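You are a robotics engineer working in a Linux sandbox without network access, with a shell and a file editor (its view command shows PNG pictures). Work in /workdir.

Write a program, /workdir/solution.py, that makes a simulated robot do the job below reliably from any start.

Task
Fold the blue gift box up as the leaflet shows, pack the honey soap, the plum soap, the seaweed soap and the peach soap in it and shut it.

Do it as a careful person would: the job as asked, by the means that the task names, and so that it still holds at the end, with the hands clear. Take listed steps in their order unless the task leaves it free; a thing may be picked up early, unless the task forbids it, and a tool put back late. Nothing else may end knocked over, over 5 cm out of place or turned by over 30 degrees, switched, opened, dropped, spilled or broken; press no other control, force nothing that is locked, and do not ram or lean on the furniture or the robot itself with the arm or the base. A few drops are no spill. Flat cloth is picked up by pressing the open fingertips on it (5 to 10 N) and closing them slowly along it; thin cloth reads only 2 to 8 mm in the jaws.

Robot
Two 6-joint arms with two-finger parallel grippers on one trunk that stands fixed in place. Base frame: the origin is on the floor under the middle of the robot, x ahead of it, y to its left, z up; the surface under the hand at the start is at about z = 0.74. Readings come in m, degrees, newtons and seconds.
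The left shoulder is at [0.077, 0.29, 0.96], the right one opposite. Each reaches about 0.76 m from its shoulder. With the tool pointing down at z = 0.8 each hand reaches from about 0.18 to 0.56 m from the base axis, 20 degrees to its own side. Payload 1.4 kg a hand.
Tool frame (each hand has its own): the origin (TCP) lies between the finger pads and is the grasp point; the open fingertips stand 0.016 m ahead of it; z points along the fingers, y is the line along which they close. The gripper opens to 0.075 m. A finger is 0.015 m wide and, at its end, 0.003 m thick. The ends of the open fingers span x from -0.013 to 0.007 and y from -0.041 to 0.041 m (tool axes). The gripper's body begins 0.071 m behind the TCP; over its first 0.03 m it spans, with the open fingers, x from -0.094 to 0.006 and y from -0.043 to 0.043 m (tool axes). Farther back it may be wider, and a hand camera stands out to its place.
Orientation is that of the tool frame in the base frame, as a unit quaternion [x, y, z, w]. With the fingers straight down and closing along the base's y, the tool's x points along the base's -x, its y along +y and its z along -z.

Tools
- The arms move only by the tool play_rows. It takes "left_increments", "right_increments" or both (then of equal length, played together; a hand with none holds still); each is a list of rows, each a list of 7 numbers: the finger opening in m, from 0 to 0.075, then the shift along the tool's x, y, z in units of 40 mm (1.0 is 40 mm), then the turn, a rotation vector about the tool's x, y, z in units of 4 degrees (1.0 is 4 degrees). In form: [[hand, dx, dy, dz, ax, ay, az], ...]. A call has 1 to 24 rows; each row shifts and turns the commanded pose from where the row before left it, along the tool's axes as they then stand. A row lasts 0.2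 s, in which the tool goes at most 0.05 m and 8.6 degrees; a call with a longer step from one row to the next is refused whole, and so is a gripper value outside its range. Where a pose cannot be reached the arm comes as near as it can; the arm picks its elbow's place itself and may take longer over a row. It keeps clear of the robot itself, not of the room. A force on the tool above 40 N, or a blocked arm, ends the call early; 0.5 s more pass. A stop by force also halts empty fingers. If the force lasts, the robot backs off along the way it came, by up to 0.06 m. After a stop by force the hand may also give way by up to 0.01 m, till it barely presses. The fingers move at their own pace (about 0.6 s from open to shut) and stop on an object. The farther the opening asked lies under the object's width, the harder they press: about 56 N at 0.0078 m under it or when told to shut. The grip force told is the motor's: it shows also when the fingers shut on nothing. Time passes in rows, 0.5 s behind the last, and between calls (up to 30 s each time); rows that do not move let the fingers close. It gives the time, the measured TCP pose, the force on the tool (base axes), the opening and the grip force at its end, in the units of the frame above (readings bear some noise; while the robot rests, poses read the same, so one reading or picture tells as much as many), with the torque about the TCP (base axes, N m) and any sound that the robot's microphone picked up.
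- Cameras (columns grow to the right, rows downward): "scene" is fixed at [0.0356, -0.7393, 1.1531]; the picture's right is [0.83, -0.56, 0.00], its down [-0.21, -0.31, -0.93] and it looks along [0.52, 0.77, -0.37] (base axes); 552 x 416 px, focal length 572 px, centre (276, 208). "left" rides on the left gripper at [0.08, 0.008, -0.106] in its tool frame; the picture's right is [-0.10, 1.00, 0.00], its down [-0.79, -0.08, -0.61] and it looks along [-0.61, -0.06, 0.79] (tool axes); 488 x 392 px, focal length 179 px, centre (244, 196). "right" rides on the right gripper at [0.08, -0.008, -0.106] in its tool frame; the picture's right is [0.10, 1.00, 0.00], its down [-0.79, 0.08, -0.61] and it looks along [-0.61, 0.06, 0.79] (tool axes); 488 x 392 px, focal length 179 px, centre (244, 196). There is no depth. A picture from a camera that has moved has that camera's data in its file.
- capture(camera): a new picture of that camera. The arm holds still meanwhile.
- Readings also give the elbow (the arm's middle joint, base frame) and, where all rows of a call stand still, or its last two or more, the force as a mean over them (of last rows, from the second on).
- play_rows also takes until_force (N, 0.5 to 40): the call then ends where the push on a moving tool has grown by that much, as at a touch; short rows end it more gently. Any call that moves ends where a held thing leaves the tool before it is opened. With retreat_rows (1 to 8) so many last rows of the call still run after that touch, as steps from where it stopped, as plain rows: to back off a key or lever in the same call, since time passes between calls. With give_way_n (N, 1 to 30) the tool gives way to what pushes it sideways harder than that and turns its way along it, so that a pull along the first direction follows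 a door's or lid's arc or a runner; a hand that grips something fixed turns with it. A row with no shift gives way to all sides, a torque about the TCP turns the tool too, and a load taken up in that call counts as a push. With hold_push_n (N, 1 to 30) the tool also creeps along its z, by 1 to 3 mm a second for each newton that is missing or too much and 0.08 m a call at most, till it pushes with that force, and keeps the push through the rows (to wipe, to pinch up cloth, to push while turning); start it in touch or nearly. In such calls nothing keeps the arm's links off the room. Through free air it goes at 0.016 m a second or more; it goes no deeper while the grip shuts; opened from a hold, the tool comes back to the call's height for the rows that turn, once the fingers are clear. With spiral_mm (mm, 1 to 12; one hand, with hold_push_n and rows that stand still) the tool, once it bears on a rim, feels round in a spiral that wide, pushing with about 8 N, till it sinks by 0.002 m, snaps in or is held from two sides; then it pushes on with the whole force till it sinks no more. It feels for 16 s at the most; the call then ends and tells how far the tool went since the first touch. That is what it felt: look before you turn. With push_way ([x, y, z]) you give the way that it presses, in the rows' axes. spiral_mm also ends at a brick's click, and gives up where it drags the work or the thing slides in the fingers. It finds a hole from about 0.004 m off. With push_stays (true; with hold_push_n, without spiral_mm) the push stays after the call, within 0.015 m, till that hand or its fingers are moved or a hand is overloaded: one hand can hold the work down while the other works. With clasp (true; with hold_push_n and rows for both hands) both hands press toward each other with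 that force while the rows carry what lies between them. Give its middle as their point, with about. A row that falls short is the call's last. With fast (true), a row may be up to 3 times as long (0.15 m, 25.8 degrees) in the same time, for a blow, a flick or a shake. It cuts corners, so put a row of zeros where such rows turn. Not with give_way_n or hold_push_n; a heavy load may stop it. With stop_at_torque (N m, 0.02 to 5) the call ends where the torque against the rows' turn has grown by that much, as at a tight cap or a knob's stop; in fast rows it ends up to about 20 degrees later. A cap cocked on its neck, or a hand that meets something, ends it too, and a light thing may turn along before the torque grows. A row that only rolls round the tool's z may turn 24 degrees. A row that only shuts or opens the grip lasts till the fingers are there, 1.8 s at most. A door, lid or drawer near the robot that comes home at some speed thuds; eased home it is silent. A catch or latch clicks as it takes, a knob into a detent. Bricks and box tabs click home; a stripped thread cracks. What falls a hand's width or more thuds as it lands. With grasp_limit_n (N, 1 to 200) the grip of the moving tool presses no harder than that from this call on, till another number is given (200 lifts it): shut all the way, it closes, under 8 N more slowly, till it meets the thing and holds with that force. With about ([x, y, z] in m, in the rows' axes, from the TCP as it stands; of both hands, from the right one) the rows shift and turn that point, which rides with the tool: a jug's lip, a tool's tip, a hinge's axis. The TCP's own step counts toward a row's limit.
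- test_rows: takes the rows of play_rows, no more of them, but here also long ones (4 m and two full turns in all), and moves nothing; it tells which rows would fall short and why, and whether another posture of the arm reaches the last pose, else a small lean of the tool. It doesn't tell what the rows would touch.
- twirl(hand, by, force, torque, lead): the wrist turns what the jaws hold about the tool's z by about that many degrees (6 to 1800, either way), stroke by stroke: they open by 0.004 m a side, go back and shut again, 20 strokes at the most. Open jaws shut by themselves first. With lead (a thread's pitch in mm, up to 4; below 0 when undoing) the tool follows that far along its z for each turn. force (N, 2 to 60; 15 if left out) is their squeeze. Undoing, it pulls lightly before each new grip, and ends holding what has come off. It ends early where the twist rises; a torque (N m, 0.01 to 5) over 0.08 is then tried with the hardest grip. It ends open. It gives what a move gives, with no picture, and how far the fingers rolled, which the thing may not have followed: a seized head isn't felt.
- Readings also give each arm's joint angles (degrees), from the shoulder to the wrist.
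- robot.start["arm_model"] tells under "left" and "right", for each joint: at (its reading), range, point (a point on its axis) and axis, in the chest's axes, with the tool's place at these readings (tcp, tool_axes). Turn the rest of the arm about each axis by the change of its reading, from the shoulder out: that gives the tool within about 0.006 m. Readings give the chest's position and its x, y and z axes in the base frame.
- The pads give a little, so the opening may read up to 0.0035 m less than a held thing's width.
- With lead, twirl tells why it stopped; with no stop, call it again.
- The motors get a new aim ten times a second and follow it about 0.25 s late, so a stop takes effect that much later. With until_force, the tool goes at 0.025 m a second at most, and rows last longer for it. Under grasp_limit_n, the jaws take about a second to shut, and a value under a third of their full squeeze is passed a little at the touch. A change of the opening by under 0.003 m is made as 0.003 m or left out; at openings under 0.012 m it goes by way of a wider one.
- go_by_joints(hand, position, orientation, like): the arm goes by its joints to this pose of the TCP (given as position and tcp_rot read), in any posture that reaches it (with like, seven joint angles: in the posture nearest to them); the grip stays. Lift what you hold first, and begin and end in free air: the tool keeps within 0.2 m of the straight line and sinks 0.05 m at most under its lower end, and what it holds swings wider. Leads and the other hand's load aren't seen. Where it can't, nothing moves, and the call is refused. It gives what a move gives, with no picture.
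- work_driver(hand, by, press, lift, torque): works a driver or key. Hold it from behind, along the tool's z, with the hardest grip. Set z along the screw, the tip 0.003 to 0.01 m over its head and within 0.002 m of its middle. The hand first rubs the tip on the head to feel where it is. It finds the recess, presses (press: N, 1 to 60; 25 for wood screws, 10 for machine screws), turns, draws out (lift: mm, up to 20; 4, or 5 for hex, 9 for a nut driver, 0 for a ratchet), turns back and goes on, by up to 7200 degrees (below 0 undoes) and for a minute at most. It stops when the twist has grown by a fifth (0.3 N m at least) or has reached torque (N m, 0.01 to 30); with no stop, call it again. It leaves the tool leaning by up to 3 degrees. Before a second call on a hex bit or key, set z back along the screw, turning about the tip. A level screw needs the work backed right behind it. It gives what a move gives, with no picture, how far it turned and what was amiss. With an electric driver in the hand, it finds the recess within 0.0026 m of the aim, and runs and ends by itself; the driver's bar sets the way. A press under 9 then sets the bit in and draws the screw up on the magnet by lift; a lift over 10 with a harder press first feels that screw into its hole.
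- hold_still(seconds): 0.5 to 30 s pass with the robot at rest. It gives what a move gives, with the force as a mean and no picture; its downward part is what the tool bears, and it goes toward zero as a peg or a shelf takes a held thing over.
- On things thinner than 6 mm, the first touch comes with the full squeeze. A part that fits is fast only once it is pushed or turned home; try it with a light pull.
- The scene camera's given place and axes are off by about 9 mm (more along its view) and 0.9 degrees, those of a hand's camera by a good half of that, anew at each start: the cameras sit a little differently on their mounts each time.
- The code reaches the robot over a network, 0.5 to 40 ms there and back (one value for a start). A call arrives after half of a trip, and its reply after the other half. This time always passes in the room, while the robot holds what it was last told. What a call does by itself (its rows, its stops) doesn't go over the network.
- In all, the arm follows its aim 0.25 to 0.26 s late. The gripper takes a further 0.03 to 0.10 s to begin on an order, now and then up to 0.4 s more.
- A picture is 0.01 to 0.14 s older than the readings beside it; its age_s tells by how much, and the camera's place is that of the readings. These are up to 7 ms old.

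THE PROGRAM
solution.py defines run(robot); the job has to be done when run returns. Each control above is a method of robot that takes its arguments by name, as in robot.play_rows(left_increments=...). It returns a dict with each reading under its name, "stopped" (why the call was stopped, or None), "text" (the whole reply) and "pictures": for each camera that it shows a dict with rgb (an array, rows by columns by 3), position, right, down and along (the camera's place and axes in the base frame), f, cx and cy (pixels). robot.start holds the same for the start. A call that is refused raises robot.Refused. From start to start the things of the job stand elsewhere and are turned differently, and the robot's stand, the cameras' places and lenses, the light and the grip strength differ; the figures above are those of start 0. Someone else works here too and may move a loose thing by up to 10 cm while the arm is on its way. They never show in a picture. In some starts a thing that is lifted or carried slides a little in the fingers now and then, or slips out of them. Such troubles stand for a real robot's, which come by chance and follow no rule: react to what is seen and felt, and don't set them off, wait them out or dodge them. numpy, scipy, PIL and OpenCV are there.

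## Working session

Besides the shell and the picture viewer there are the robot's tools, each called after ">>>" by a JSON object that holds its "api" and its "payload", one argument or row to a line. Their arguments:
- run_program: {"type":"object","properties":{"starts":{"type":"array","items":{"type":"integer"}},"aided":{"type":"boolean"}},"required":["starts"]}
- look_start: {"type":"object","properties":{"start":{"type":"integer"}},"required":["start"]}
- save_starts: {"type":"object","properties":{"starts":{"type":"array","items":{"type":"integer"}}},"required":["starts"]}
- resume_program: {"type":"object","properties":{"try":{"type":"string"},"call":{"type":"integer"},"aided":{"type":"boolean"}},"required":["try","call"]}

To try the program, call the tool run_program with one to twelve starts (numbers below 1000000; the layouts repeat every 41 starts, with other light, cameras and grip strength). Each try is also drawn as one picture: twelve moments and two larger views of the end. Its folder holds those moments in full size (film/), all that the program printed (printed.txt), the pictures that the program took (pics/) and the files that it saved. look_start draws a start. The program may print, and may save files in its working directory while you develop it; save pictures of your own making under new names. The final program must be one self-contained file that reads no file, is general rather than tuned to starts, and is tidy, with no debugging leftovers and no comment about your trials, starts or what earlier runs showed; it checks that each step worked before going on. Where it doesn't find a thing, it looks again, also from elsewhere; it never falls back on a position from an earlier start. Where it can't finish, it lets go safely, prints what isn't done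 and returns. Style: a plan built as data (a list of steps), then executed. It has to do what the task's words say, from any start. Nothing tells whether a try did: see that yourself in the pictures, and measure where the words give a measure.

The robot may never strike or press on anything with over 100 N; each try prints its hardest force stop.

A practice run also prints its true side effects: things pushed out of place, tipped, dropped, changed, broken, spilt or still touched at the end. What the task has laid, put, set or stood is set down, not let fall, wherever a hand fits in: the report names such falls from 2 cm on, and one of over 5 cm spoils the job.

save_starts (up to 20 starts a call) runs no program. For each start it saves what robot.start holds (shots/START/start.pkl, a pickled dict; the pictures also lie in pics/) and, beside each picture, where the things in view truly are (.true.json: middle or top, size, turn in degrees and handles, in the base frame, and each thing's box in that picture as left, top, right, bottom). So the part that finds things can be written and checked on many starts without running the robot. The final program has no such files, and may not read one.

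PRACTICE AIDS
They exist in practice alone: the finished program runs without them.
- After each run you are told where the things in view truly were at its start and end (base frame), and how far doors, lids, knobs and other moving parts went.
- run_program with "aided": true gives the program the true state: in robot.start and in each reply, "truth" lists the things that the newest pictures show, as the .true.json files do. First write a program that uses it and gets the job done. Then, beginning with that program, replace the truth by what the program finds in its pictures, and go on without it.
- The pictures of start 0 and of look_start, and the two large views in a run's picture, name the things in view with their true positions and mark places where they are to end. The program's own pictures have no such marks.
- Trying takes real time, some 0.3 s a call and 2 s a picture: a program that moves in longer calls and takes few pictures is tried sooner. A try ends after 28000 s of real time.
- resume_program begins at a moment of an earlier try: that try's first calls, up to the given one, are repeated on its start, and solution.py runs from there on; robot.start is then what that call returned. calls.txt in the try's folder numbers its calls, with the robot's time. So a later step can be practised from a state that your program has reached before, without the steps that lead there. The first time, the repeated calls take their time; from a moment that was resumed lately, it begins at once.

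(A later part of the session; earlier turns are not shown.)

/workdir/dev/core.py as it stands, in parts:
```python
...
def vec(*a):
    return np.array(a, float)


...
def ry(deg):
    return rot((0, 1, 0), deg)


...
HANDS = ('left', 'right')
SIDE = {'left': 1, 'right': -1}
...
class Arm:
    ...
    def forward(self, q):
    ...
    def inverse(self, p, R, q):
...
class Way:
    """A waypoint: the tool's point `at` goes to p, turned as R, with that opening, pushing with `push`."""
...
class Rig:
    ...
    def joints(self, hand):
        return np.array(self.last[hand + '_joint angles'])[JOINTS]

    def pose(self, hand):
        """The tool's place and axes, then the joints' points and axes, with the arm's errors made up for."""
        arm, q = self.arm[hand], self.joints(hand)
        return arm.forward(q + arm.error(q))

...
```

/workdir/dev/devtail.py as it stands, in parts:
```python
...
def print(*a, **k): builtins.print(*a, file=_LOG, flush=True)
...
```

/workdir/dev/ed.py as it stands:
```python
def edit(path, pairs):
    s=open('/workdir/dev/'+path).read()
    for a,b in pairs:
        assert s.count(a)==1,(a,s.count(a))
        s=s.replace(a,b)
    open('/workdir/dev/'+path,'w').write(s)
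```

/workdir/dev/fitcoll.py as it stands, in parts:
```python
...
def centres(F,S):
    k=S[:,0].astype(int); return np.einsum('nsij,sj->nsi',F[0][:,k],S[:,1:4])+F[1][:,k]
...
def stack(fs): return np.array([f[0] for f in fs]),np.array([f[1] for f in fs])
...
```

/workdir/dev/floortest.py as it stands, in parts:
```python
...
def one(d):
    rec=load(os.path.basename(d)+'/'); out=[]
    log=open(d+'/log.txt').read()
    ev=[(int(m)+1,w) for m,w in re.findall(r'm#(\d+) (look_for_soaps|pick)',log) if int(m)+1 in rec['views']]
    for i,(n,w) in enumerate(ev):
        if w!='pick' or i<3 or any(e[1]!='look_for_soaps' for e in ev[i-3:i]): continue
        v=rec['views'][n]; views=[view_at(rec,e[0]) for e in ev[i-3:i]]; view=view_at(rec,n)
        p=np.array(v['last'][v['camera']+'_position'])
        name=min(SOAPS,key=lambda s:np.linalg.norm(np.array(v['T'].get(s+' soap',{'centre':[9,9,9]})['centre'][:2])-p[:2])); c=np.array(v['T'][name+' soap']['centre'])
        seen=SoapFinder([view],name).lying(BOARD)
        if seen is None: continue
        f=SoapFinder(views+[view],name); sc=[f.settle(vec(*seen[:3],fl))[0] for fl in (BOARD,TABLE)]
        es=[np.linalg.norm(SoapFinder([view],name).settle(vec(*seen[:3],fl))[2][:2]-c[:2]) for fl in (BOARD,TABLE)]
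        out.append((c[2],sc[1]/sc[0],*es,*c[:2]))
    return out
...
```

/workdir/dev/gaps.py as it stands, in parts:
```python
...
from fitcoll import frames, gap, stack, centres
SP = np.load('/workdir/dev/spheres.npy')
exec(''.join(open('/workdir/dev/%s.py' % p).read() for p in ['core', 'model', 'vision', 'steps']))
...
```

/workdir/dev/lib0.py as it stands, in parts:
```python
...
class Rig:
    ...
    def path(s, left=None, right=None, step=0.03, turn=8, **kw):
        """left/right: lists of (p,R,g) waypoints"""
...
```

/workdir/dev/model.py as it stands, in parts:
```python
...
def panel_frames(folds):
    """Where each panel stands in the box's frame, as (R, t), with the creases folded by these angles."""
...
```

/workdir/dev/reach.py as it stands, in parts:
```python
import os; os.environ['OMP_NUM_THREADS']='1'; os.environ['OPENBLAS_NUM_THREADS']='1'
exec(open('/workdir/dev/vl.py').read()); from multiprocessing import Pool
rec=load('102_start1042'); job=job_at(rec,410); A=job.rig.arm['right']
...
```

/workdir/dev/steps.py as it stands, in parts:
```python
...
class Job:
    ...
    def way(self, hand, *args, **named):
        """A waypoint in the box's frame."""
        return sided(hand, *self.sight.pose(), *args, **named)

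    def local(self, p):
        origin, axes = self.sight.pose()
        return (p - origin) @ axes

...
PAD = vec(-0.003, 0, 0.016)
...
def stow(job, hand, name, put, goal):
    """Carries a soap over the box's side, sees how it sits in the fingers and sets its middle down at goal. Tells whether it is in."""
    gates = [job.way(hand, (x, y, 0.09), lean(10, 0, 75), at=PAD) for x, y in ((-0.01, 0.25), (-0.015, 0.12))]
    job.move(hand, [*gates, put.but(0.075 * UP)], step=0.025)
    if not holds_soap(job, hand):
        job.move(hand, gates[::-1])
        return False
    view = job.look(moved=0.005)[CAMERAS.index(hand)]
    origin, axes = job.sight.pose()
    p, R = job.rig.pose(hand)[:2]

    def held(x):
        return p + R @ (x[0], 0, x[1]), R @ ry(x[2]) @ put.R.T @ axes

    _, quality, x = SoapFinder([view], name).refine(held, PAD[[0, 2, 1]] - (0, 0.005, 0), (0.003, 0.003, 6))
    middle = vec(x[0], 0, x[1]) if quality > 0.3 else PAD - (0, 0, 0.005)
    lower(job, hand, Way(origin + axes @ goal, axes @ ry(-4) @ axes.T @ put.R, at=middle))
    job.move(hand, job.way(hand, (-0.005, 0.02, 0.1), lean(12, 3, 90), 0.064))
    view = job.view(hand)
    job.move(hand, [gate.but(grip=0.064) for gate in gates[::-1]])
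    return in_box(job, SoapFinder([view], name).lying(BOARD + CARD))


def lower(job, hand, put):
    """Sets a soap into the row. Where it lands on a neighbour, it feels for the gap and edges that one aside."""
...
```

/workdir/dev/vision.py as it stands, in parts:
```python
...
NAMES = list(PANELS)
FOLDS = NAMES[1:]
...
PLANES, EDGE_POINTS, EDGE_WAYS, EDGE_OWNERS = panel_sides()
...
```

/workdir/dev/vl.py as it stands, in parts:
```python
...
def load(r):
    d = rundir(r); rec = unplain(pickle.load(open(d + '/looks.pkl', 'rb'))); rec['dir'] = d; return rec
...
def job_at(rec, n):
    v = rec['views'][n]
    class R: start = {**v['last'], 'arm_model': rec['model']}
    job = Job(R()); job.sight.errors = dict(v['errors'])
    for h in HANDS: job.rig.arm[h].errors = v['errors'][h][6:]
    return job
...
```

```bash
cd /workdir; cat dev/vl.py; sed -n 1,200p dev/devtail.py
```

```text
"""vl.py run call [call..]: draws the model after the look that ended at that call; exec for rebuild()"""
import sys, glob, pickle, numpy as np
from PIL import Image
exec(''.join(open('/workdir/dev/%s.py' % p).read() for p in ['core', 'model', 'vision', 'steps']))
_t = open('/workdir/dev/devtail.py').read(); exec(_t[_t.index('def fold_name'):_t.index('class Proxy')]); exec(_t[_t.index('def unplain'):_t.index('def caller')])
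np.set_printoptions(precision=3, suppress=True, linewidth=200)
def rundir(r): return '/workdir/runs/' + r.strip('/') if glob.glob('/workdir/runs/' + r) else sorted(glob.glob('/workdir/runs/%s*' % r))[0] if r != 'last' else sorted(glob.glob('/workdir/runs/*'))[-1]
def load(r):
    d = rundir(r); rec = unplain(pickle.load(open(d + '/looks.pkl', 'rb'))); rec['dir'] = d; return rec
def picture(rec, n): return np.array(Image.open('%s/v%d.png' % (rec['dir'], n)).convert('RGB'))
def job_at(rec, n):
    v = rec['views'][n]
    class R: start = {**v['last'], 'arm_model': rec['model']}
    job = Job(R()); job.sight.errors = dict(v['errors'])
    for h in HANDS: job.rig.arm[h].errors = v['errors'][h][6:]
    return job
def view_at(rec, n):
    v = rec['views'][n]; job = job_at(rec, n); view = View(job.rig, v['camera'], {**v['pic'], 'rgb': picture(rec, n)}, colour_cast(picture(rec, min(k for k, w in rec['views'].items() if w['camera'] == v['camera'])))); view.place(v['errors'][v['camera']]); view.mask_arms(); return view
def replay(rec, L):
    job = job_at(rec, L['n']); views = {c: view_at(rec, L['n'] - 2 + k) for k, c in enumerate(CAMERAS)}; job.view = views.get; job.sight.box = L['before'].copy(); return job, list(views.values())
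def draw(S, views, scale=1.3):
    ims = []
    for v in views:
        im = (255 * (v.rgb / 255) ** .75 * (.6 + .4 * v.layers[..., 2:])).astype(np.uint8); im = cv2.resize(im, None, fx=scale, fy=scale, interpolation=cv2.INTER_CUBIC)
        ids, _, pix, _, clear, st = v.edges(S.frames(), 2)
        for p, s in zip(pix, st.max(1) if len(st) else []): cv2.circle(im, tuple(((p + .5) * scale).round().astype(int)), 1, (0, 255, 0) if s > .5 else (255, 0, 0), -1)
        ims.append(im)
    return ims
def sheet(ims, cols=3):
    h, w = max(i.shape[0] for i in ims), max(i.shape[1] for i in ims); W = np.zeros((h * -(-len(ims) // cols), w * cols, 3), np.uint8)
    for k, i in enumerate(ims): W[h * (k // cols):h * (k // cols) + i.shape[0], w * (k % cols):w * (k % cols) + i.shape[1]] = i
    Image.fromarray(W).save('/workdir/v/a.png')
if __name__ == '__main__' and len(sys.argv) > 2 and sys.argv[0].endswith('vl.py'):
    rec = load(sys.argv[1]); ims = []
    for n in sys.argv[2:]:
        L = next(L for L in rec['looks'] if L['n'] == int(n)); job, views = replay(rec, L)
        try: job.look(L['folds'], **L['options'])
        except Trouble as e: print(e)
        print(n, job.sight.box[:3], {short(f): (round(job.sight[f]), round(L['truth'][f]) if f in L['truth'] else None) for f in FOLDS}); ims += draw(job.sight, views, 1.0)
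    sheet(ims)


# ---------------------------------------------------------------- development only
import builtins, zlib, pickle, base64, traceback, sys, time
np.set_printoptions(precision=4, suppress=True, linewidth=200)
_LOG = open('log.txt', 'w')
def print(*a, **k): builtins.print(*a, file=_LOG, flush=True)
def fold_name(k): return k.replace(' wall top', ' top').replace(' wall', '').replace('lid wing', 'wing').replace('lid tuck', 'tuck').replace('tuck flap', 'tuck')
def short(k): return {'back': 'B', 'front': 'F', 'lid': 'L', 'tuck': 'T'}.get(k) or ''.join(w[0] for w in k.split())
class Proxy:
    def __init__(s, r, n): s._r = r; s.n = n; s.start = r.start; s.Refused = r.Refused; s.T = {}; s.note(r.start)
    def note(s, rep):
        for t in rep.get('truth', []) or []: s.T[fold_name(t['name'].replace('blue gift ', '').replace('box ', ''))] = {**t, 'n': s.n}
        for l in rep['text'].split('\n'):
            if not l.startswith(('t:', 'left_', 'right_', 'chest', 'taken', 'left joints allow', 'right joints allow', 'every row', 'stops so far')): print('   NOTE', s.n, l[:150])
    def __getattr__(s, k):
        def call(**a):
            rep = getattr(s._r, k)(**a); s.n += 1; s.note(rep); return rep
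        return call
def truth_folds(r, fresh=3): return {k: t['now'] for k, t in r.T.items() if 'now' in t and t['n'] > r.n - fresh}
def plain(o):
    if isinstance(o, Way): return ('Way', plain(vars(o)))
    if isinstance(o, dict): return {k: plain(v) for k, v in o.items()}
    if isinstance(o, np.ndarray): return ('arr', o.tolist())
    if isinstance(o, (list, tuple)): return (type(o).__name__, [plain(v) for v in o])
    if isinstance(o, np.generic): return o.item()
    return o
def unplain(o):
    if isinstance(o, dict): return {k: unplain(v) for k, v in o.items()}
    if isinstance(o, tuple): return Way(**unplain(o[1])) if o[0] == 'Way' else np.array(o[1]) if o[0] == 'arr' else {'list': list, 'tuple': tuple}[o[0]](unplain(v) for v in o[1])
    return o
def push_of(self, hand):
    """The force of the tool, from how far its joints trail their aim."""
    arm, q = self.arm[hand], self.joints(hand)
    a, A, points, axes = arm.forward(q)
    (p, R), (told_p, told_R) = self.reading(hand), self.told[hand]
    lag = np.radians(arm.inverse(a + told_p - p, told_R @ R.T @ A, q)[0] - q)
    weight = vec(1, 1, 1, 4, 4, 4)
    levers = np.cross(axes, a + A @ self.way[hand].at - points)
    return np.linalg.lstsq(levers * weight[:, None], weight * JOINT_STIFFNESS * lag, rcond=None)[0]
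def caller():
    f = sys._getframe(2)
    while f.f_code.co_name in ('move', 'arc', 'clicked', '<genexpr>', 'pinch', 'logged_move', 'logged_look'): f = f.f_back
    return '%s:%d' % (f.f_code.co_name, f.f_lineno)
def readings(rep): return {a: b for a, b in rep.items() if a not in ('pictures', 'truth', 'arm_model', 'text')}
def instrument(job, r):
    rig, move, look, view = job.rig, job.rig.move, job.look, job.view; rec = dict(views={}, looks=[], model=r.start['arm_model'])
    def save(): pickle.dump(plain(rec), open('looks.pkl', 'wb'))
    def logged_move(ways, **k):
        n = max(len(w) if isinstance(w, list) else 1 for w in ways.values())
        if job.k in WATCH and SPLIT and n > 1 and not all(isinstance(w, list) and w[0] is w[-1] for w in ways.values()):
            for i in range(n): logged_move({h: w[min(i, len(w) - 1)] if isinstance(w, list) else w for h, w in ways.items()}, **k)
            return
        try: move(ways, **k)
        finally:
            who, seen = caller(), ''
            if job.k in WATCH and r.T:
                old = rec.get('old', {}); cams = (CAM or 'scene').split(','); [r.capture(camera=c) for c in cams]; b = r.T['box']
                seen = ' '.join('%s=%.1f' % (short(a), v) for a, v in truth_folds(r, len(cams)).items() if abs(v - old.get(a, 0)) > 0.7) + ' box %s %s %s' % (b['centre'][:2], b['yaw'] + 90, b['tilt'] or ''); rec['old'] = {**old, **{a: v for a, v in truth_folds(r, len(cams)).items() if abs(v - old.get(a, 0)) > 0.7}}
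            print('  m#%d' % r.n, who, *['%s %s e%s F%s g%.1f/%.1f' % (h[0], (job.local(rig.way[h].p) * 1000).round().astype(int), ((rig.point(h) - rig.way[h].p) * 1000).round().astype(int), push_of(rig, h).round().astype(int), rig.opening(h) * 1000, rig.last[h + '_gripper_force']) for h in ways], seen)
    def logged_view(camera):
        v = view(camera); pic = rig.last['pictures'][camera]; cv2.imwrite('v%d.png' % r.n, pic['rgb'][..., ::-1], [cv2.IMWRITE_PNG_COMPRESSION, 1])
        rec['views'][r.n] = dict(camera=camera, last=readings(rig.last), pic={k: x for k, x in pic.items() if k != 'rgb'}, errors=dict(job.sight.errors), T=dict(r.T), k=job.k); return v
    def logged_look(folds=(), **k):
        S = job.sight; before = S.box.copy(); t0 = time.process_time(); views = None
        try: views = look(folds, **k); return views
        finally:
            T = truth_folds(r); rec['looks'].append(dict(n=r.n, k=job.k, who=caller(), before=before, after=S.box.copy(), folds=dict(folds), options=k, truth=T, box=r.T.get('box'))); save()
            bad = {a: v for a, v in T.items() if a in FOLDS and abs(S[a] - v) > 5}; e = ''
            if r.T:
                b = r.T['box']; d = S.box[:3] - (*b['centre'][:2], b['yaw'] + 90); d[2] = wrap(d[2]); e = '%s%s' % ((d * (1000, 1000, 1)).round(1), ' TILT %s' % b['tilt'] if b['tilt'] else '')
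            c = S.support(views).sum(1) if views else (1, 0)
            print('  L#%d t%.0f' % (r.n, rig.last['t']), caller(), '(%.0f %.0f %.1f)' % (*S.box[:2] * 1000, wrap(S.box[2])), e, 'q%.2f/%d' % (c[1] / max(c[0], 1), c[0]), *['%s=%.0f' % (short(a), S[a]) for a in dict(folds)], *['!%s %.0f/%.0f' % (short(a), S[a], v) for a, v in bad.items()])
            if HELP:
                for a, v in bad.items():
                    if abs(S[a] - v) > 9: S[a] = v
    rig.move, job.look, job.view = logged_move, logged_look, logged_view
    return save
def run(robot):
    st = min(map(unplain, pickle.loads(zlib.decompress(base64.b64decode(STATE)))), key=lambda st: abs(st['last']['t'] - robot.start['t']) + 100 * sum(np.linalg.norm(vec(*st['last'][h + '_position']) - robot.start[h + '_position']) for h in HANDS)) if STATE else None
    r = Proxy(robot, st['n'] if st else 0)
    if st: r.start = {**st['last'], 'arm_model': st['model'], 'pictures': {}}; r.T = st['T']
    job = Job(r); g = job.rig; states = {}; first = 0
    if st:
        g.told, g.way, g.q = st['rig']; g.wanted = {h: (*g.told[h], g.way[h]) for h in HANDS}; vars(job).update(st['job']); vars(job.sight).update(st['sight']); first = st['k'] if FIRST is None else FIRST
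        for h in HANDS: g.arm[h].errors = job.sight.errors[h][6:]
    save = instrument(job, r)
    class Stop(BaseException): pass
    skipping = [first > 0]
    def wrapped(k, action, again=False):
        def call(job, *args):
            if skipping[0] and k < first: return
            skipping[0] = False; job.k = k
            if not again and k not in states:
                states[k] = plain(dict(n=r.n, k=k, last={**readings(g.last), 'text': ''}, model=r.start['arm_model'], T=r.T, rig=(g.told, g.way, g.q), sight=vars(job.sight), job={a: b for a, b in vars(job).items() if a not in ('rig', 'sight', 'look', 'view')}))
                pickle.dump(states, open('states.pkl', 'wb')); save()
            if k >= STOP: raise Stop
            print('STEP', k, '+' * again + action.__name__, *args, '#%d' % r.n)
            try: action(job, *args)
            except Exception as e:
                print('FAILED', repr(e), ''.join(traceback.format_exc().splitlines(True)[1:-1]) if not isinstance(e, Trouble) else [(f.name, f.lineno) for f in traceback.extract_tb(e.__traceback__)[1:-1]][:2])
                if not isinstance(e, Trouble): raise Stop
                if r.T or not RETRY:
                    for c in CAMERAS: job.view(c)
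                    print('  END #%d' % r.n, ' '.join('%s=%.0f' % (short(a), v) for a, v in truth_folds(r).items() if abs(v) > 1), r.T and [r.T['box'][a] for a in ('centre', 'yaw', 'tilt')]); save()
                if RETRY: raise
                raise Stop
            if k in FORCE: FORCE.remove(k); raise Trouble('forced')
            if action is survey: print('  far %.3f' % job.far, *[job.sight.errors[h][6:].round(1) for h in HANDS])
            if action is pack and r.T:
                t, b = r.T[args[0] + ' soap'], r.T['box']; print('  soap', ((vec(*t['centre']) - vec(*b['centre'][:2], BOARD)) @ rz(b['yaw'] + 90) * 1000).round(), wrap(2 * (t['yaw'] - b['yaw'] - 90)) / 2, t['tilt'])
        return call
    k = 0
    try:
        for step in PLAN:
            dev = Step(step.name, [(wrapped(k + i, a[0]), *a[1:]) for i, a in enumerate(step.actions)], [(wrapped(k, a[0], True), *a[1:]) for a in step.again]); k += len(step.actions)
            if not carry_out(job, dev): print('GAVE UP', step.name); break
        else: print('DONE all t%.0f #%d' % (g.last['t'], r.n))
    except Stop: print('DONE', job.k, 't%.0f' % g.last['t'])
    save()
```

```bash
cd /workdir; cat > dev/lidgap.py <<'E'
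import sys; sys.path.insert(0,'/workdir/dev'); sys.argv=sys.argv[:1]
exec(open('/workdir/dev/vl.py').read())
from fitcoll import frames as cframes, centres, stack
SP=np.load('/workdir/dev/spheres.npy')
def lidgap(job,hand,way,lid,tuck):
    arm=job.rig.arm[hand]; q=arm.inverse(way.p-way.R@way.at,way.R,job.rig.joints(hand))[0]
    c=centres(stack([cframes(hand,q)]),SP)[0]
    job.sight['lid'],job.sight['tuck']=lid,tuck
    F=panel_frames({f:job.sight[f] for f in FOLDS}); o,A=job.sight.pose()
    pts=np.concatenate([o+(EDGE_POINTS[EDGE_OWNERS==NAMES.index(n)]@F[n][0].T+F[n][1])@A.T for n in ('tuck',)])
    R,t=F['tuck']; n=A@R[:,2]
    D=np.linalg.norm(c[:,None]-pts[None],axis=2); i=D.argmin(1); side=np.sign(((c-pts[i])@n)); d=D.min(1)-SP[:,4]
    return d[:11].min(), d[:11].argmin(), job.local(arm.forward(q)[2][4]), job.local(c[7])
if __name__=='__main__':
  for r in ('108','105'):
    for d in sorted(glob.glob('/workdir/runs/%s_*'%r)):
        rec=load(d.split('/')[-1]); log=open(d+'/log.txt').read()
        for L in rec['looks']:
            if not L['who'].startswith('stow'): continue
            job=job_at(rec,L['n']); job.sight.box=L['after'].copy()
            hand=min(HANDS,key=lambda h:abs(job.rig.pose(h)[0][1])); p,R=job.rig.pose(hand)[:2]; o,A=job.sight.pose()
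            z=A.T@R[:,2]; out=np.degrees(np.arcsin(-SIDE[hand]*z[1])); y=job.local(p+R@PAD)[1]
            w=Way(o+A@vec(.001,y,.011),A@ry(-4)@A.T@R,at=PAD-(0,0,.005))
            seg=log.split('L#%d '%L['n'])[1].split('STEP')[0]
            lid=L['truth'].get('lid',job.sight['lid']); est=job.sight['lid']; job.sight['back']=L['truth'].get('back',90)
            g,k,j,c=lidgap(job,hand,w,lid,L['truth'].get('tuck',0))
            print(d[-4:],L['k'],hand[0],'out%3.0f y%4.0f lid %5.1f/%5.1f B%.0f T%s gap %4.0f s%d'%(out,y*1000,lid,est,job.sight['back'],L['truth'].get('tuck'),g*1000,k),(j*1000).round(),(c*1000).round(),'BLOCK' if 'blocked' in seg else 'leant' if 'leant' in seg else '')
E
python dev/lidgap.py
```

```text
2092 33 l out  4 y  67 lid  -9.7/-12.6 B91 TNone gap   -1 s7 [ 26.  14. 193.] [ 50.  -5. 191.] 
2092 34 r out  5 y -64 lid -11.4/-11.0 B90 T-0.1 gap   11 s7 [ 20. -15. 196.] [ 44.   5. 195.] 
2092 35 l out  4 y  27 lid -11.0/-11.3 B90 TNone gap    6 s7 [ 24. -30. 193.] [ 46. -51. 191.] 
2092 36 r out  6 y -21 lid -10.7/ -9.2 B90 T-0.1 gap   13 s7 [ 17.  30. 196.] [ 40.  51. 195.] 
2218 33 l out  5 y  63 lid  -5.7/ -5.4 B91 T0.4 gap   -2 s7 [ 21.  13. 195.] [ 45.  -6. 194.] 
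2218 34 r out  5 y -64 lid  -6.8/ -5.3 B90 T0.3 gap    3 s7 [ 20. -15. 195.] [ 43.   5. 195.] 
2218 35 l out  5 y  23 lid  -6.7/ -5.6 B90 T0.0 gap    6 s7 [ 19. -29. 195.] [ 41. -50. 194.] 
2218 36 r out -5 y -19 lid  -6.6/ -5.0 B90 T0.0 gap    1 s7 [ 18.  64. 184.] [ 39.  87. 179.] 
2386 33 l out  5 y  62 lid  -5.9/ -7.0 B91 T0.0 gap   -1 s7 [ 20.  11. 195.] [ 44.  -8. 193.] 
2386 34 r out  5 y -64 lid  -6.7/ -6.3 B90 T0.0 gap    3 s7 [ 19. -15. 195.] [ 43.   5. 195.] leant
2386 35 l out  5 y  31 lid  -6.6/ -5.8 B90 T0.0 gap    6 s7 [ 18. -21. 195.] [ 40. -42. 194.] 
2386 36 r out  5 y -22 lid  -6.3/ -5.8 B90 T0.0 gap    5 s7 [ 19.  29. 196.] [ 42.  50. 195.] leant
2428 33 l out  4 y  66 lid  -6.6/ -6.8 B91 T-0.1 gap   -6 s7 [ 27.  12. 193.] [ 51.  -8. 190.] leant
2428 34 r out  5 y -62 lid  -7.8/ -7.9 B89 T49.7 gap  -17 s8 [ 21. -13. 195.] [ 46.   6. 195.] 
2428 35 l out 13 y  30 lid  -7.5/ -6.6 B89 T52.4 gap  -23 s8 [ 23.   3. 200.] [ 44. -19. 201.] 
2428 36 r out  5 y -23 lid  -7.6/ -6.6 B89 T55.6 gap  -21 s8 [ 20.  26. 195.] [ 43.  46. 195.] 
2470 33 l out 14 y  69 lid  -4.9/ -6.1 B91 TNone gap   -4 s7 [ 27.  49. 199.] [ 52.  31. 200.] leant
2470 34 r out  5 y -63 lid  -5.9/ -6.0 B89 T0.1 gap    4 s7 [ 20. -14. 195.] [ 44.   5. 195.] 
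2470 35 l out  4 y  27 lid  -6.1/ -4.6 B89 T0.0 gap    0 s7 [ 24. -29. 193.] [ 45. -51. 191.] 
2470 36 r out  5 y -22 lid  -6.1/ -5.0 B89 T0.0 gap    7 s7 [ 18.  30. 195.] [ 40.  51. 194.] 
2554 33 l out  5 y  65 lid  -6.1/ -7.1 B91 TNone gap   -3 s7 [ 23.  15. 194.] [ 47.  -3. 193.] BLOCK
2554 33 l out  5 y  65 lid  -6.4/ -7.6 B90 TNone gap   -9 s7 [ 29.  23. 194.] [ 56.  11. 192.] leant
2554 34 r out  5 y -58 lid  -0.7/ -5.9 B89 T-0.8 gap   -7 s6 [ 30. -15. 196.] [ 56.   1. 196.] leant
2554 35 l out  4 y  33 lid  -1.6/ -2.7 B89 T-0.6 gap   -6 s7 [ 25. -19. 195.] [ 48. -37. 193.] leant
2554 36 r out  5 y -24 lid  -1.4/ -2.8 B89 T-1.1 gap   -3 s7 [ 21.  26. 195.] [ 46.  45. 194.] leant
2848 33 l out  5 y  63 lid  -6.3/ -8.9 B91 T-0.2 gap   -0 s7 [ 21.  14. 195.] [ 44.  -5. 194.] 
2848 34 r out 25 y -66 lid  -7.3/ -9.2 B90 T-0.2 gap   -1 s7 [ 20. -83. 200.] [ 46. -67. 205.] 
2848 35 l out  5 y  26 lid  -7.3/ -6.9 B90 T-0.3 gap    7 s7 [ 19. -25. 195.] [ 40. -46. 194.] 
2848 36 r out  5 y -21 lid  -7.2/ -7.2 B90 T-0.3 gap    6 s7 [ 19.  30. 195.] [ 42.  51. 195.] 
2890 33 l out  5 y  63 lid  -7.5/ -9.8 B91 T-0.2 gap    3 s7 [ 19.  14. 196.] [ 43.  -5. 194.] 
2890 34 r out  5 y -64 lid  -8.1/ -6.6 B90 T-0.2 gap    6 s7 [ 19. -14. 195.] [ 43.   5. 195.] 
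2890 35 l out  5 y  23 lid  -8.0/ -7.2 B90 T-0.2 gap    8 s7 [ 18. -27. 196.] [ 40. -48. 195.] 
2890 36 r out  5 y -22 lid  -8.1/ -6.5 B90 T-0.2 gap    9 s7 [ 17.  30. 195.] [ 39.  52. 195.] 
2974 33 l out  4 y  68 lid  -7.0/-11.0 B90 T-0.3 gap   -7 s7 [ 29.  19. 193.] [ 54.   2. 191.] BLOCK
2974 33 l out  5 y  62 lid  -6.5/ -8.7 B91 TNone gap   -8 s7 [ 28.  17. 194.] [ 55.   3. 192.] leant
2974 34 r out  5 y -62 lid  -1.3/ -3.3 B89 T-0.9 gap    3 s7 [ 16.  -8. 196.] [ 36.  14. 195.] 
2974 35 l out  4 y  25 lid  -1.3/ -3.8 B89 T-0.9 gap   -9 s7 [ 26. -23. 194.] [ 52. -40. 192.] BLOCK
2974 35 l out  4 y  26 lid  -1.7/ -2.2 B89 T-0.6 gap   -9 s7 [ 27. -21. 194.] [ 52. -37. 192.] BLOCK
2974 35 l out  4 y  26 lid  -1.6/ -2.0 B89 T-0.2 gap   -9 s7 [ 26. -20. 194.] [ 53. -34. 192.] BLOCK
2974 35 l out  5 y  23 lid  -1.8/ -3.0 B89 TNone gap  -10 s7 [ 27. -21. 194.] [ 54. -35. 192.] BLOCK
3100 33 l out  5 y  63 lid -10.0/-11.4 B91 T-0.2 gap    5 s7 [ 21.  14. 195.] [ 45.  -6. 194.] 
3100 34 r out  5 y -62 lid -10.8/ -9.8 B90 T-0.2 gap    8 s7 [ 20. -12. 195.] [ 44.   7. 194.] 
3100 35 l out  5 y  24 lid -10.7/-10.6 B90 T-0.2 gap   10 s7 [ 20. -27. 195.] [ 42. -48. 194.] 
3100 36 r out  5 y -20 lid -10.7/-10.7 B90 T-0.2 gap   13 s7 [ 17.  32. 195.] [ 39.  54. 195.] 
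3184 33 l out  4 y  68 lid  -8.3/-12.8 B91 TNone gap   -4 s7 [ 27.  15. 193.] [ 51.  -4. 190.] BLOCK
3184 33 l out  4 y  65 lid  -7.9/-11.2 B90 TNone gap   -2 s7 [ 25.  16. 194.] [ 50.  -1. 192.] 
3184 34 r out  5 y -62 lid  -9.6/ -9.5 B90 T0.4 gap   11 s7 [ 18. -11. 195.] [ 40.  10. 195.] 
3184 35 l out  5 y  24 lid  -9.3/-10.2 B90 TNone gap    4 s7 [ 23. -27. 194.] [ 47. -46. 193.] 
3184 36 r out  5 y -22 lid  -9.6/ -9.4 B90 T0.4 gap   14 s7 [ 16.  31. 195.] [ 37.  53. 195.] 
3268 33 l out  5 y  64 lid  -6.5/ -7.1 B91 T-0.2 gap   -2 s7 [ 23.  14. 195.] [ 47.  -5. 193.] leant
3268 34 r out  5 y -69 lid  -7.6/ -7.1 B90 T-0.5 gap    4 s7 [ 20. -20. 195.] [ 44.  -0. 195.] 
3268 35 l out  5 y  25 lid  -7.6/ -5.2 B90 T-0.5 gap    4 s7 [ 22. -27. 195.] [ 43. -48. 193.] 
3268 36 r out  5 y -22 lid  -7.5/ -5.8 B90 T-0.5 gap    8 s7 [ 18.  29. 195.] [ 40.  51. 195.] 
1125 33 l out  4 y  68 lid -11.1/-14.5 B91 TNone gap   -1 s7 [ 29.  16. 193.] [ 53.  -3. 191.] 
1125 34 r out  5 y -64 lid -13.3/-15.3 B90 T-1.3 gap   15 s7 [ 19. -14. 195.] [ 42.   6. 195.] 
1125 35 l out  4 y  27 lid -12.3/-14.4 B90 TNone gap    4 s7 [ 28. -27. 193.] [ 51. -48. 191.] 
1125 36 r out  5 y -19 lid -12.2/-13.2 B90 T-1.3 gap   16 s7 [ 17.  33. 195.] [ 39.  54. 195.] 
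1170 33 l out  4 y  67 lid -13.8/-15.1 B91 TNone gap    6 s7 [ 27.  13. 193.] [ 50.  -6. 191.] 
1170 34 r out  5 y -61 lid -13.6/-15.5 B90 T-1.2 gap   14 s7 [ 20. -11. 195.] [ 43.   9. 195.] 
1170 35 l out  3 y  24 lid -13.6/-14.4 B90 TNone gap    9 s7 [ 24. -33. 193.] [ 46. -54. 190.] 
1170 36 r out -5 y -20 lid -13.7/-14.7 B90 T-1.2 gap   11 s7 [ 18.  64. 183.] [ 39.  86. 179.] 
1212 33 l out 25 y  66 lid -15.2/-18.3 B91 T-1.3 gap   14 s7 [ 22.  83. 200.] [ 47.  67. 204.] 
1212 34 r out  5 y -71 lid -15.0/-16.2 B90 T-1.3 gap   17 s7 [ 18. -22. 195.] [ 42.  -2. 195.] 
1212 35 l out  5 y  24 lid -15.0/-16.8 B90 T-1.3 gap   17 s7 [ 19. -28. 195.] [ 41. -48. 194.] 
1212 36 r out 15 y -25 lid -14.3/-16.5 B90 T-1.3 gap   24 s7 [ 17.  -5. 201.] [ 40.  15. 204.] 
1254 33 l out  5 y  64 lid -15.4/-16.9 B90 T-1.3 gap   16 s7 [ 21.  15. 195.] [ 45.  -4. 194.] 
1254 34 r out  5 y -63 lid -15.4/-15.1 B90 T-1.3 gap   17 s7 [ 20. -14. 195.] [ 44.   5. 195.] 
1254 35 l out  5 y  24 lid -15.4/-15.2 B90 T-1.3 gap   20 s7 [ 18. -27. 195.] [ 41. -47. 194.] 
1254 36 r out  5 y -21 lid -15.4/-15.3 B90 T-1.3 gap   20 s7 [ 19.  31. 195.] [ 41.  52. 195.] 
1296 33 l out  5 y  65 lid -14.1/-14.9 B91 T-1.3 gap   13 s7 [ 21.  16. 195.] [ 45.  -3. 194.] 
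1296 34 r out  5 y -65 lid -14.1/-14.0 B91 T-1.3 gap   15 s7 [ 19. -15. 195.] [ 43.   4. 195.] 
1296 35 l out  5 y  24 lid -14.1/-13.5 B91 T-1.3 gap   14 s7 [ 20. -26. 195.] [ 43. -47. 194.] 
1296 36 r out  6 y -22 lid -13.7/-14.0 B90 T-1.3 gap   17 s7 [ 18.  28. 196.] [ 40.  49. 195.] 
1339 33 l out  5 y  65 lid -14.9/-17.7 B91 TNone gap   13 s7 [ 21.  14. 195.] [ 45.  -5. 193.] 
1339 34 r out  5 y -65 lid -14.9/-16.0 B91 T-1.3 gap   16 s7 [ 19. -15. 195.] [ 43.   4. 195.] 
1339 35 l out  5 y  24 lid -14.9/-17.0 B91 TNone gap   15 s7 [ 21. -29. 195.] [ 43. -50. 193.] 
1339 36 r out  6 y -23 lid -14.9/-15.0 B91 T-1.3 gap   19 s7 [ 17.  28. 196.] [ 40.  49. 195.] 
1381 33 l out  5 y  65 lid -16.0/-18.8 B91 TNone gap   16 s7 [ 21.  16. 195.] [ 45.  -3. 194.] 
1381 34 r out  5 y -64 lid -15.7/-19.4 B91 T-1.1 gap   17 s7 [ 20. -16. 195.] [ 44.   3. 195.] 
1381 35 l out  5 y  26 lid -15.7/-18.9 B91 TNone gap   19 s7 [ 18. -25. 196.] [ 40. -46. 194.] 
1381 36 r out  5 y -23 lid -15.7/-19.4 B91 T-1.1 gap   20 s7 [ 17.  29. 195.] [ 40.  50. 195.] 
1423 33 l out  4 y  66 lid -16.2/-18.2 B91 T-0.9 gap    5 s7 [ 30.  16. 193.] [ 56.  -0. 190.] 
1423 34 r out  5 y -66 lid -15.9/-17.1 B91 T-0.9 gap   20 s7 [ 18. -14. 195.] [ 40.   7. 195.] 
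1423 35 l out  4 y  26 lid -15.9/-17.8 B91 T-0.9 gap    9 s7 [ 28. -26. 193.] [ 52. -44. 191.] 
1423 36 r out  5 y -21 lid -15.7/-17.9 B90 TNone gap   23 s7 [ 16.  33. 195.] [ 36.  56. 195.] 
1452 33 l out 13 y  69 lid -14.1/-14.9 B91 T-1.3 gap   12 s7 [ 27.  47. 199.] [ 51.  30. 200.] 
1452 34 r out  5 y -65 lid -14.1/-12.5 B91 T-1.3 gap   14 s7 [ 20. -15. 195.] [ 43.   4. 194.] 
1452 35 l out  4 y  27 lid -14.1/-12.6 B91 TNone gap   10 s7 [ 24. -29. 193.] [ 46. -50. 191.] 
1452 36 r out  5 y -21 lid -14.1/-12.6 B91 T-1.3 gap   18 s7 [ 17.  31. 195.] [ 39.  52. 195.] 
1482 33 l out  5 y  62 lid -14.7/-15.5 B90 T-1.3 gap   18 s7 [ 18.  13. 195.] [ 42.  -7. 194.] 
1482 34 r out  5 y -64 lid -14.8/-15.6 B90 T-1.3 gap   18 s7 [ 19. -15. 195.] [ 43.   5. 195.] 
1482 35 l out  5 y  23 lid -14.6/-14.2 B90 T-1.3 gap   20 s7 [ 17. -29. 195.] [ 39. -50. 194.] 
1482 36 r out  5 y -23 lid -14.6/-14.3 B90 T-1.3 gap   19 s7 [ 18.  29. 195.] [ 40.  51. 195.] 
1527 33 l out 15 y  67 lid -13.0/-15.1 B91 TNone gap   13 s7 [ 24.  49. 200.] [ 49.  31. 201.] 
1527 34 r out  5 y -65 lid -12.9/-15.3 B91 T-1.3 gap   12 s7 [ 20. -15. 195.] [ 44.   4. 195.] 
1527 35 l out  5 y  25 lid -12.9/-14.1 B90 TNone gap   12 s7 [ 21. -27. 195.] [ 43. -48. 193.] 
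1527 36 r out  5 y -23 lid -13.2/-13.9 B90 T-1.2 gap   14 s7 [ 19.  27. 195.] [ 42.  49. 195.] 
1563 33 l out -4 y  64 lid -15.5/-17.1 B91 T-1.3 gap   12 s7 [ 19. -17. 184.] [ 41. -38. 179.] 
1563 34 r out  5 y -62 lid -15.4/-14.6 B90 T-1.3 gap   16 s7 [ 20. -13. 195.] [ 44.   6. 194.] 
1563 35 l out  5 y  27 lid -15.3/-15.0 B90 T-1.3 gap   18 s7 [ 19. -24. 195.] [ 42. -45. 194.] 
1563 36 r out 15 y -24 lid -15.3/-13.7 B90 T-1.3 gap   24 s7 [ 18.  -4. 201.] [ 41.  17. 204.] 
```

```bash
cd /workdir/dev; python - <<'E'
from ed import edit
edit('steps.py',[("""    lower(job, hand, Way(origin + axes @ goal, axes @ ry(-4) @ axes.T @ put.R, at=middle))
""","""    off_lid = ry(-np.interp(job.sight['lid'], (-15, -4), (4, 9)))
    lower(job, hand, Way(origin + axes @ goal, axes @ off_lid @ axes.T @ put.R, at=middle))
""")])
E
cd ..; cat dev/mk.py; grep -n "^STEP 3[357]" runs/108_start{2974,2554,2428,3268,2386}/log.txt
```

```text
"""mk.py [try step] [stop=N] [first=N] [watch=a,b|a-b] [help=0]: builds the development solution.py"""
import sys, glob, pickle, base64, os, zlib
a = [x for x in sys.argv[1:] if '=' not in x]; kw = dict(x.split('=') for x in sys.argv[1:] if '=' in x)
sts = []
for name, k in zip(a[::2], a[1::2]):
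    for d in ([sorted(glob.glob('/workdir/runs/*'))[-1]] if name == 'last' else sorted(glob.glob('/workdir/runs/%s' % name) or glob.glob('/workdir/runs/%s*' % name))):
        st = pickle.load(open(d + '/states.pkl', 'rb')).get(int(k))
        if st: sts.append(st); print('resume', os.path.basename(d), 'call', st['n'])
state = base64.b64encode(zlib.compress(pickle.dumps(sts))).decode() if sts else ''
parts = kw.get('parts', 'core,model,vision,steps').split(',')
watch = [k for w in kw.get('watch', '').split(',') if w for k in range(int(w.split('-')[0]), int(w.split('-')[-1]) + 1)]
src = ''.join(open('/workdir/dev/%s.py' % p).read() for p in parts + ['devtail']) + '\nSTATE = %r\nSTOP = %s\nFIRST = %s\nWATCH = %s\nHELP = %s\nSPLIT = %s\nCAM = %r\n' % (state, kw.get('stop', 99), kw.get('first'), watch, kw.get('help', 0), kw.get('split', 0), kw.get('cam'))
src += 'RETRY = %s\nFORCE = [%s]\n' % (kw.get('retry', 1), kw.get('force', ''))
compile(src, 's', 'exec'); open('/workdir/solution.py', 'w').write(src)
runs/108_start2974/log.txt:288:STEP 33 pack honey #339
runs/108_start2974/log.txt:321:STEP 33 +review #374
runs/108_start2974/log.txt:323:STEP 33 pack honey #377
runs/108_start2974/log.txt:367:STEP 35 pack seaweed #427
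runs/108_start2974/log.txt:400:STEP 35 +review #462
runs/108_start2974/log.txt:402:STEP 35 pack seaweed #465
runs/108_start2974/log.txt:443:STEP 35 +review #504
runs/108_start2974/log.txt:445:STEP 35 pack seaweed #507
runs/108_start2974/log.txt:479:STEP 35 +review #542
runs/108_start2974/log.txt:481:STEP 35 pack seaweed #545
runs/108_start2554/log.txt:294:STEP 33 pack honey #348
runs/108_start2554/log.txt:329:STEP 33 +review #382
runs/108_start2554/log.txt:331:STEP 33 pack honey #385
runs/108_start2554/log.txt:376:STEP 35 pack seaweed #435
runs/108_start2554/log.txt:419:STEP 37 square_up #483
runs/108_start2428/log.txt:311:STEP 33 pack honey #371
runs/108_start2428/log.txt:354:STEP 35 pack seaweed #421
runs/108_start2428/log.txt:401:STEP 37 square_up #478
runs/108_start3268/log.txt:307:STEP 33 pack honey #361
runs/108_start3268/log.txt:347:STEP 35 pack seaweed #409
runs/108_start3268/log.txt:396:STEP 37 square_up #468
runs/108_start2386/log.txt:291:STEP 33 pack honey #337
runs/108_start2386/log.txt:335:STEP 35 pack seaweed #387
runs/108_start2386/log.txt:385:STEP 37 square_up #446
```

```bash
cd /workdir; python dev/mk.py 108_start2974 33 108_start2974 35 108_start2554 33 stop=38
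```

```text
resume 108_start2974 call 339
resume 108_start2974 call 427
resume 108_start2554 call 348
```

>>> {"api": "resume_program", "payload": {
  "try": "108_start2974",
  "call": 339,
  "aided": true
}}

```text
start 2974: the program ran to its end; ended at 698 s after 128 calls; force stops 1, the hardest at 40 N; side effects: none; picture: runs/109_start2974/film.png
truly, at the start (base frame, m): blue gift box middle [0.372, -0.006, 0.75], turned -131.0 degrees; honey soap middle [0.261, 0.189, 0.758], turned -130.0 degrees; blue gift box inside top [0.375, -0.009, 0.751], turned -131.0 degrees; plum soap middle [0.298, -0.335, 0.758], turned 73.0 degrees; seaweed soap middle [0.466, 0.386, 0.758], turned 32.0 degrees; peach soap middle [0.415, -0.368, 0.758], turned -169.0 degrees; blue gift box right back ear middle [0.357, -0.151, 0.75], turned to 0.0 degrees (shut 90.0, open 0.0); blue gift box right lid wing middle [0.428, -0.203, 0.75], turned to 0.0 degrees (shut 90.0, open 0.0); blue gift box right wall top middle [0.267, -0.125, 0.75], turned to -0.0 degrees (shut 90.0, open 0.0); blue gift box right inner wall middle [0.246, -0.149, 0.75], turned to -0.0 degrees (shut 90.0, open 0.0); blue gift box right outer wall middle [0.288, -0.101, 0.75], turned to 0.0 degrees (shut 90.0, open 0.0); blue gift box front wall middle [0.307, 0.05, 0.75], turned to 0.0 degrees (shut 90.0, open 0.0); blue gift box right front ear middle [0.23, -0.039, 0.75], turned to -0.0 degrees (shut 90.0, open 0.0); blue gift box back wall middle [0.436, -0.063, 0.75], turned to -0.0 degrees (shut 90.0, open 0.0); blue gift box lid middle [0.5, -0.119, 0.75], turned to 0.0 degrees (shut 90.0, open 0.0); blue gift box left front ear middle [0.386, 0.138, 0.75], turned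 to -0.0 degrees (shut 90.0, open 0.0)
truly, at the end (base frame, m): blue gift box middle [0.378, -0.004, 0.75], turned -89.0 degrees; honey soap middle [0.384, 0.053, 0.76], turned 179.0 degrees; blue gift box inside top [0.382, -0.004, 0.751], turned -89.0 degrees; plum soap middle [0.382, -0.062, 0.76], turned 178.0 degrees; seaweed soap middle [0.381, 0.017, 0.76], turned -1.0 degrees; peach soap middle [0.381, -0.021, 0.76], turned -1.0 degrees; blue gift box right wall top middle [0.379, -0.097, 0.81], turned to 90.3 degrees (shut 90.0, open 0.0); blue gift box left lid wing middle [0.441, 0.107, 0.866], turned to -1.2 degrees (shut 90.0, open 0.0); blue gift box right lid wing middle [0.448, -0.112, 0.865], turned to -16.3 degrees (shut 90.0, open 0.0); blue gift box right outer wall middle [0.379, -0.1, 0.78], turned to 89.6 degrees (shut 90.0, open 0.0); blue gift box right inner wall middle [0.379, -0.094, 0.78], turned to 89.0 degrees (shut 90.0, open 0.0); blue gift box right back ear middle [0.41, -0.097, 0.778], turned to 89.5 degrees (shut 90.0, open 0.0); blue gift box left wall top middle [0.377, 0.09, 0.81], turned to 90.0 degrees (shut 90.0, open 0.0); blue gift box left outer wall middle [0.377, 0.092, 0.78], turned to 89.6 degrees (shut 90.0, open 0.0); blue gift box left inner wall middle [0.377, 0.087, 0.781], turned to 89.3 degrees (shut 90.0, open 0.0); blue gift box front wall middle [0.322, -0.004, 0.78], turned to 91.2 degrees (shut 90.0, open 0.0)
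truly, parts that move: blue gift box right back ear turns from 90 (shut) to 0 (open) degrees: 0 at the start, -3 to 172 on the way, 89.5 at the end; blue gift box right lid wing turns from 90 (shut) to 0 (open) degrees: 0 at the start, -76.6 to 87.5 on the way, -16.3 at the end; blue gift box right wall top turns from 90 (shut) to 0 (open) degrees: -0 at the start, -0.1 to 91.5 on the way, 90.3 at the end; blue gift box right inner wall turns from 90 (shut) to 0 (open) degrees: -0 at the start, -0 to 129.2 on the way, 89 at the end; blue gift box right outer wall turns from 90 (shut) to 0 (open) degrees: 0 at the start, 0 to 90.5 on the way, 89.6 at the end; blue gift box front wall turns from 90 (shut) to 0 (open) degrees: 0 at the start, 0 to 165.5 on the way, 91.2 at the end; blue gift box right front ear turns from 90 (shut) to 0 (open) degrees: -0 at the start, -78 to 172 on the way, 89.5 at the end; blue gift box back wall turns from 90 (shut) to 0 (open) degrees: -0 at the start, -0 to 139.3 on the way, 89.8 at the end
```

>>> {"api": "resume_program", "payload": {
  "try": "108_start2974",
  "call": 427,
  "aided": true
}}

```text
start 2974: the program ran to its end; ended at 730 s after 63 calls; force stops 0; side effects: none; picture: runs/110_start2974/film.png
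truly, at the start (base frame, m): blue gift box middle [0.372, -0.006, 0.75], turned -131.0 degrees; honey soap middle [0.261, 0.189, 0.758], turned -130.0 degrees; blue gift box inside top [0.375, -0.009, 0.751], turned -131.0 degrees; plum soap middle [0.298, -0.335, 0.758], turned 73.0 degrees; seaweed soap middle [0.466, 0.386, 0.758], turned 32.0 degrees; peach soap middle [0.415, -0.368, 0.758], turned -169.0 degrees; blue gift box right back ear middle [0.357, -0.151, 0.75], turned to 0.0 degrees (shut 90.0, open 0.0); blue gift box right lid wing middle [0.428, -0.203, 0.75], turned to 0.0 degrees (shut 90.0, open 0.0); blue gift box right wall top middle [0.267, -0.125, 0.75], turned to -0.0 degrees (shut 90.0, open 0.0); blue gift box right inner wall middle [0.246, -0.149, 0.75], turned to -0.0 degrees (shut 90.0, open 0.0); blue gift box right outer wall middle [0.288, -0.101, 0.75], turned to 0.0 degrees (shut 90.0, open 0.0); blue gift box front wall middle [0.307, 0.05, 0.75], turned to 0.0 degrees (shut 90.0, open 0.0); blue gift box right front ear middle [0.23, -0.039, 0.75], turned to -0.0 degrees (shut 90.0, open 0.0); blue gift box back wall middle [0.436, -0.063, 0.75], turned to -0.0 degrees (shut 90.0, open 0.0); blue gift box lid middle [0.5, -0.119, 0.75], turned to 0.0 degrees (shut 90.0, open 0.0); blue gift box left front ear middle [0.386, 0.138, 0.75], turned to -0.0 degrees (shut 90.0, open 0.0)
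truly, at the end (base frame, m): blue gift box middle [0.378, -0.001, 0.75], turned -90.0 degrees; honey soap middle [0.379, 0.056, 0.76], turned 178.0 degrees; blue gift box inside top [0.382, -0.001, 0.751], turned -90.0 degrees; plum soap middle [0.373, -0.066, 0.76], turned 179.0 degrees; seaweed soap middle [0.38, 0.018, 0.76], turned 0.0 degrees; peach soap middle [0.381, -0.02, 0.76], turned -2.0 degrees; blue gift box left lid wing middle [0.436, 0.11, 0.866], turned to -1.3 degrees (shut 90.0, open 0.0); blue gift box right wall top middle [0.379, -0.094, 0.81], turned to 90.3 degrees (shut 90.0, open 0.0); blue gift box right lid wing middle [0.444, -0.109, 0.866], turned to -16.2 degrees (shut 90.0, open 0.0); blue gift box right outer wall middle [0.379, -0.097, 0.78], turned to 89.6 degrees (shut 90.0, open 0.0); blue gift box right inner wall middle [0.379, -0.092, 0.78], turned to 89.0 degrees (shut 90.0, open 0.0); blue gift box right back ear middle [0.411, -0.094, 0.779], turned to 89.5 degrees (shut 90.0, open 0.0); blue gift box left wall top middle [0.378, 0.093, 0.81], turned to 90.0 degrees (shut 90.0, open 0.0); blue gift box left outer wall middle [0.378, 0.095, 0.78], turned to 89.6 degrees (shut 90.0, open 0.0); blue gift box left inner wall middle [0.378, 0.09, 0.781], turned to 89.4 degrees (shut 90.0, open 0.0); blue gift box tuck flap middle [0.439, 0.0, 0.947], turned to -0.9 degrees (shut 90.0, open 0.0)
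truly, parts that move: blue gift box right back ear turns from 90 (shut) to 0 (open) degrees: 0 at the start, 0 to 89.5 on the way, 89.5 at the end; blue gift box right lid wing turns from 90 (shut) to 0 (open) degrees: 0 at the start, -16.6 to 0 on the way, -16.2 at the end; blue gift box right wall top turns from 90 (shut) to 0 (open) degrees: -0 at the start, -0 to 90.4 on the way, 90.3 at the end; blue gift box right inner wall turns from 90 (shut) to 0 (open) degrees: -0 at the start, -0 to 89 on the way, 89 at the end; blue gift box right outer wall turns from 90 (shut) to 0 (open) degrees: 0 at the start, 0 to 89.6 on the way, 89.6 at the end; blue gift box front wall turns from 90 (shut) to 0 (open) degrees: 0 at the start, 0 to 90.9 on the way, 90.9 at the end; blue gift box right front ear turns from 90 (shut) to 0 (open) degrees: -0 at the start, -0 to 89.5 on the way, 89.5 at the end; blue gift box back wall turns from 90 (shut) to 0 (open) degrees: -0 at the start, -0 to 91 on the way, 89.4 at the end
```

```bash
cd /workdir; dev/S 109; dev/S 110; grep -n "leant\|passed its" runs/109*/log.txt runs/110*/log.txt; dev/F; python -m pyflakes solution.py 2>&1 | head; python - <<'E'
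import ast,re
src=open('/workdir/solution.py').read(); t=ast.parse(src)
names=[n.name for n in ast.walk(t) if isinstance(n,(ast.FunctionDef,ast.ClassDef))]+[x.id for n in t.body if isinstance(n,ast.Assign) for tg in n.targets for x in ast.walk(tg) if isinstance(x,ast.Name)]
print([n for n in set(names) if len(re.findall(r'\b%s\b'%n,src))<2])
print(max(map(len,src.split('\n'))), re.findall(r'.*(?:truth|open\(|imwrite|pickle|start \d).*',src))
E
```

```text
== 109_start2974 33:[-2,50,11],2.0,0 34:[-1,-58,11],-2.0,0 35:[-2,19,11],0.0,0 36:[,1,-10,21],0.0,43
    33:leant 
    37:DONE 38 t698
== 110_start2974 35:[1,19,11],0.0,0 36:[-0,-19,11],-2.0,0
    
    37:DONE 38 t730
runs/109_start2974/log.txt:13:   NOTE 357 the left forearm leant on something, up to 7 N
runs/109_start2974/log.txt:15:   NOTE 358 the left forearm leant on something, up to 10 N
runs/109_start2974/log.txt:17:   NOTE 359 the left forearm leant on something, up to 11 N
runs/109_start2974/log.txt:19:   NOTE 360 the left forearm leant on something, up to 8 N
1746 solution.py
python3.13: No module named pyflakes
['__getitem__', 'run', '__setitem__']
155 []
```

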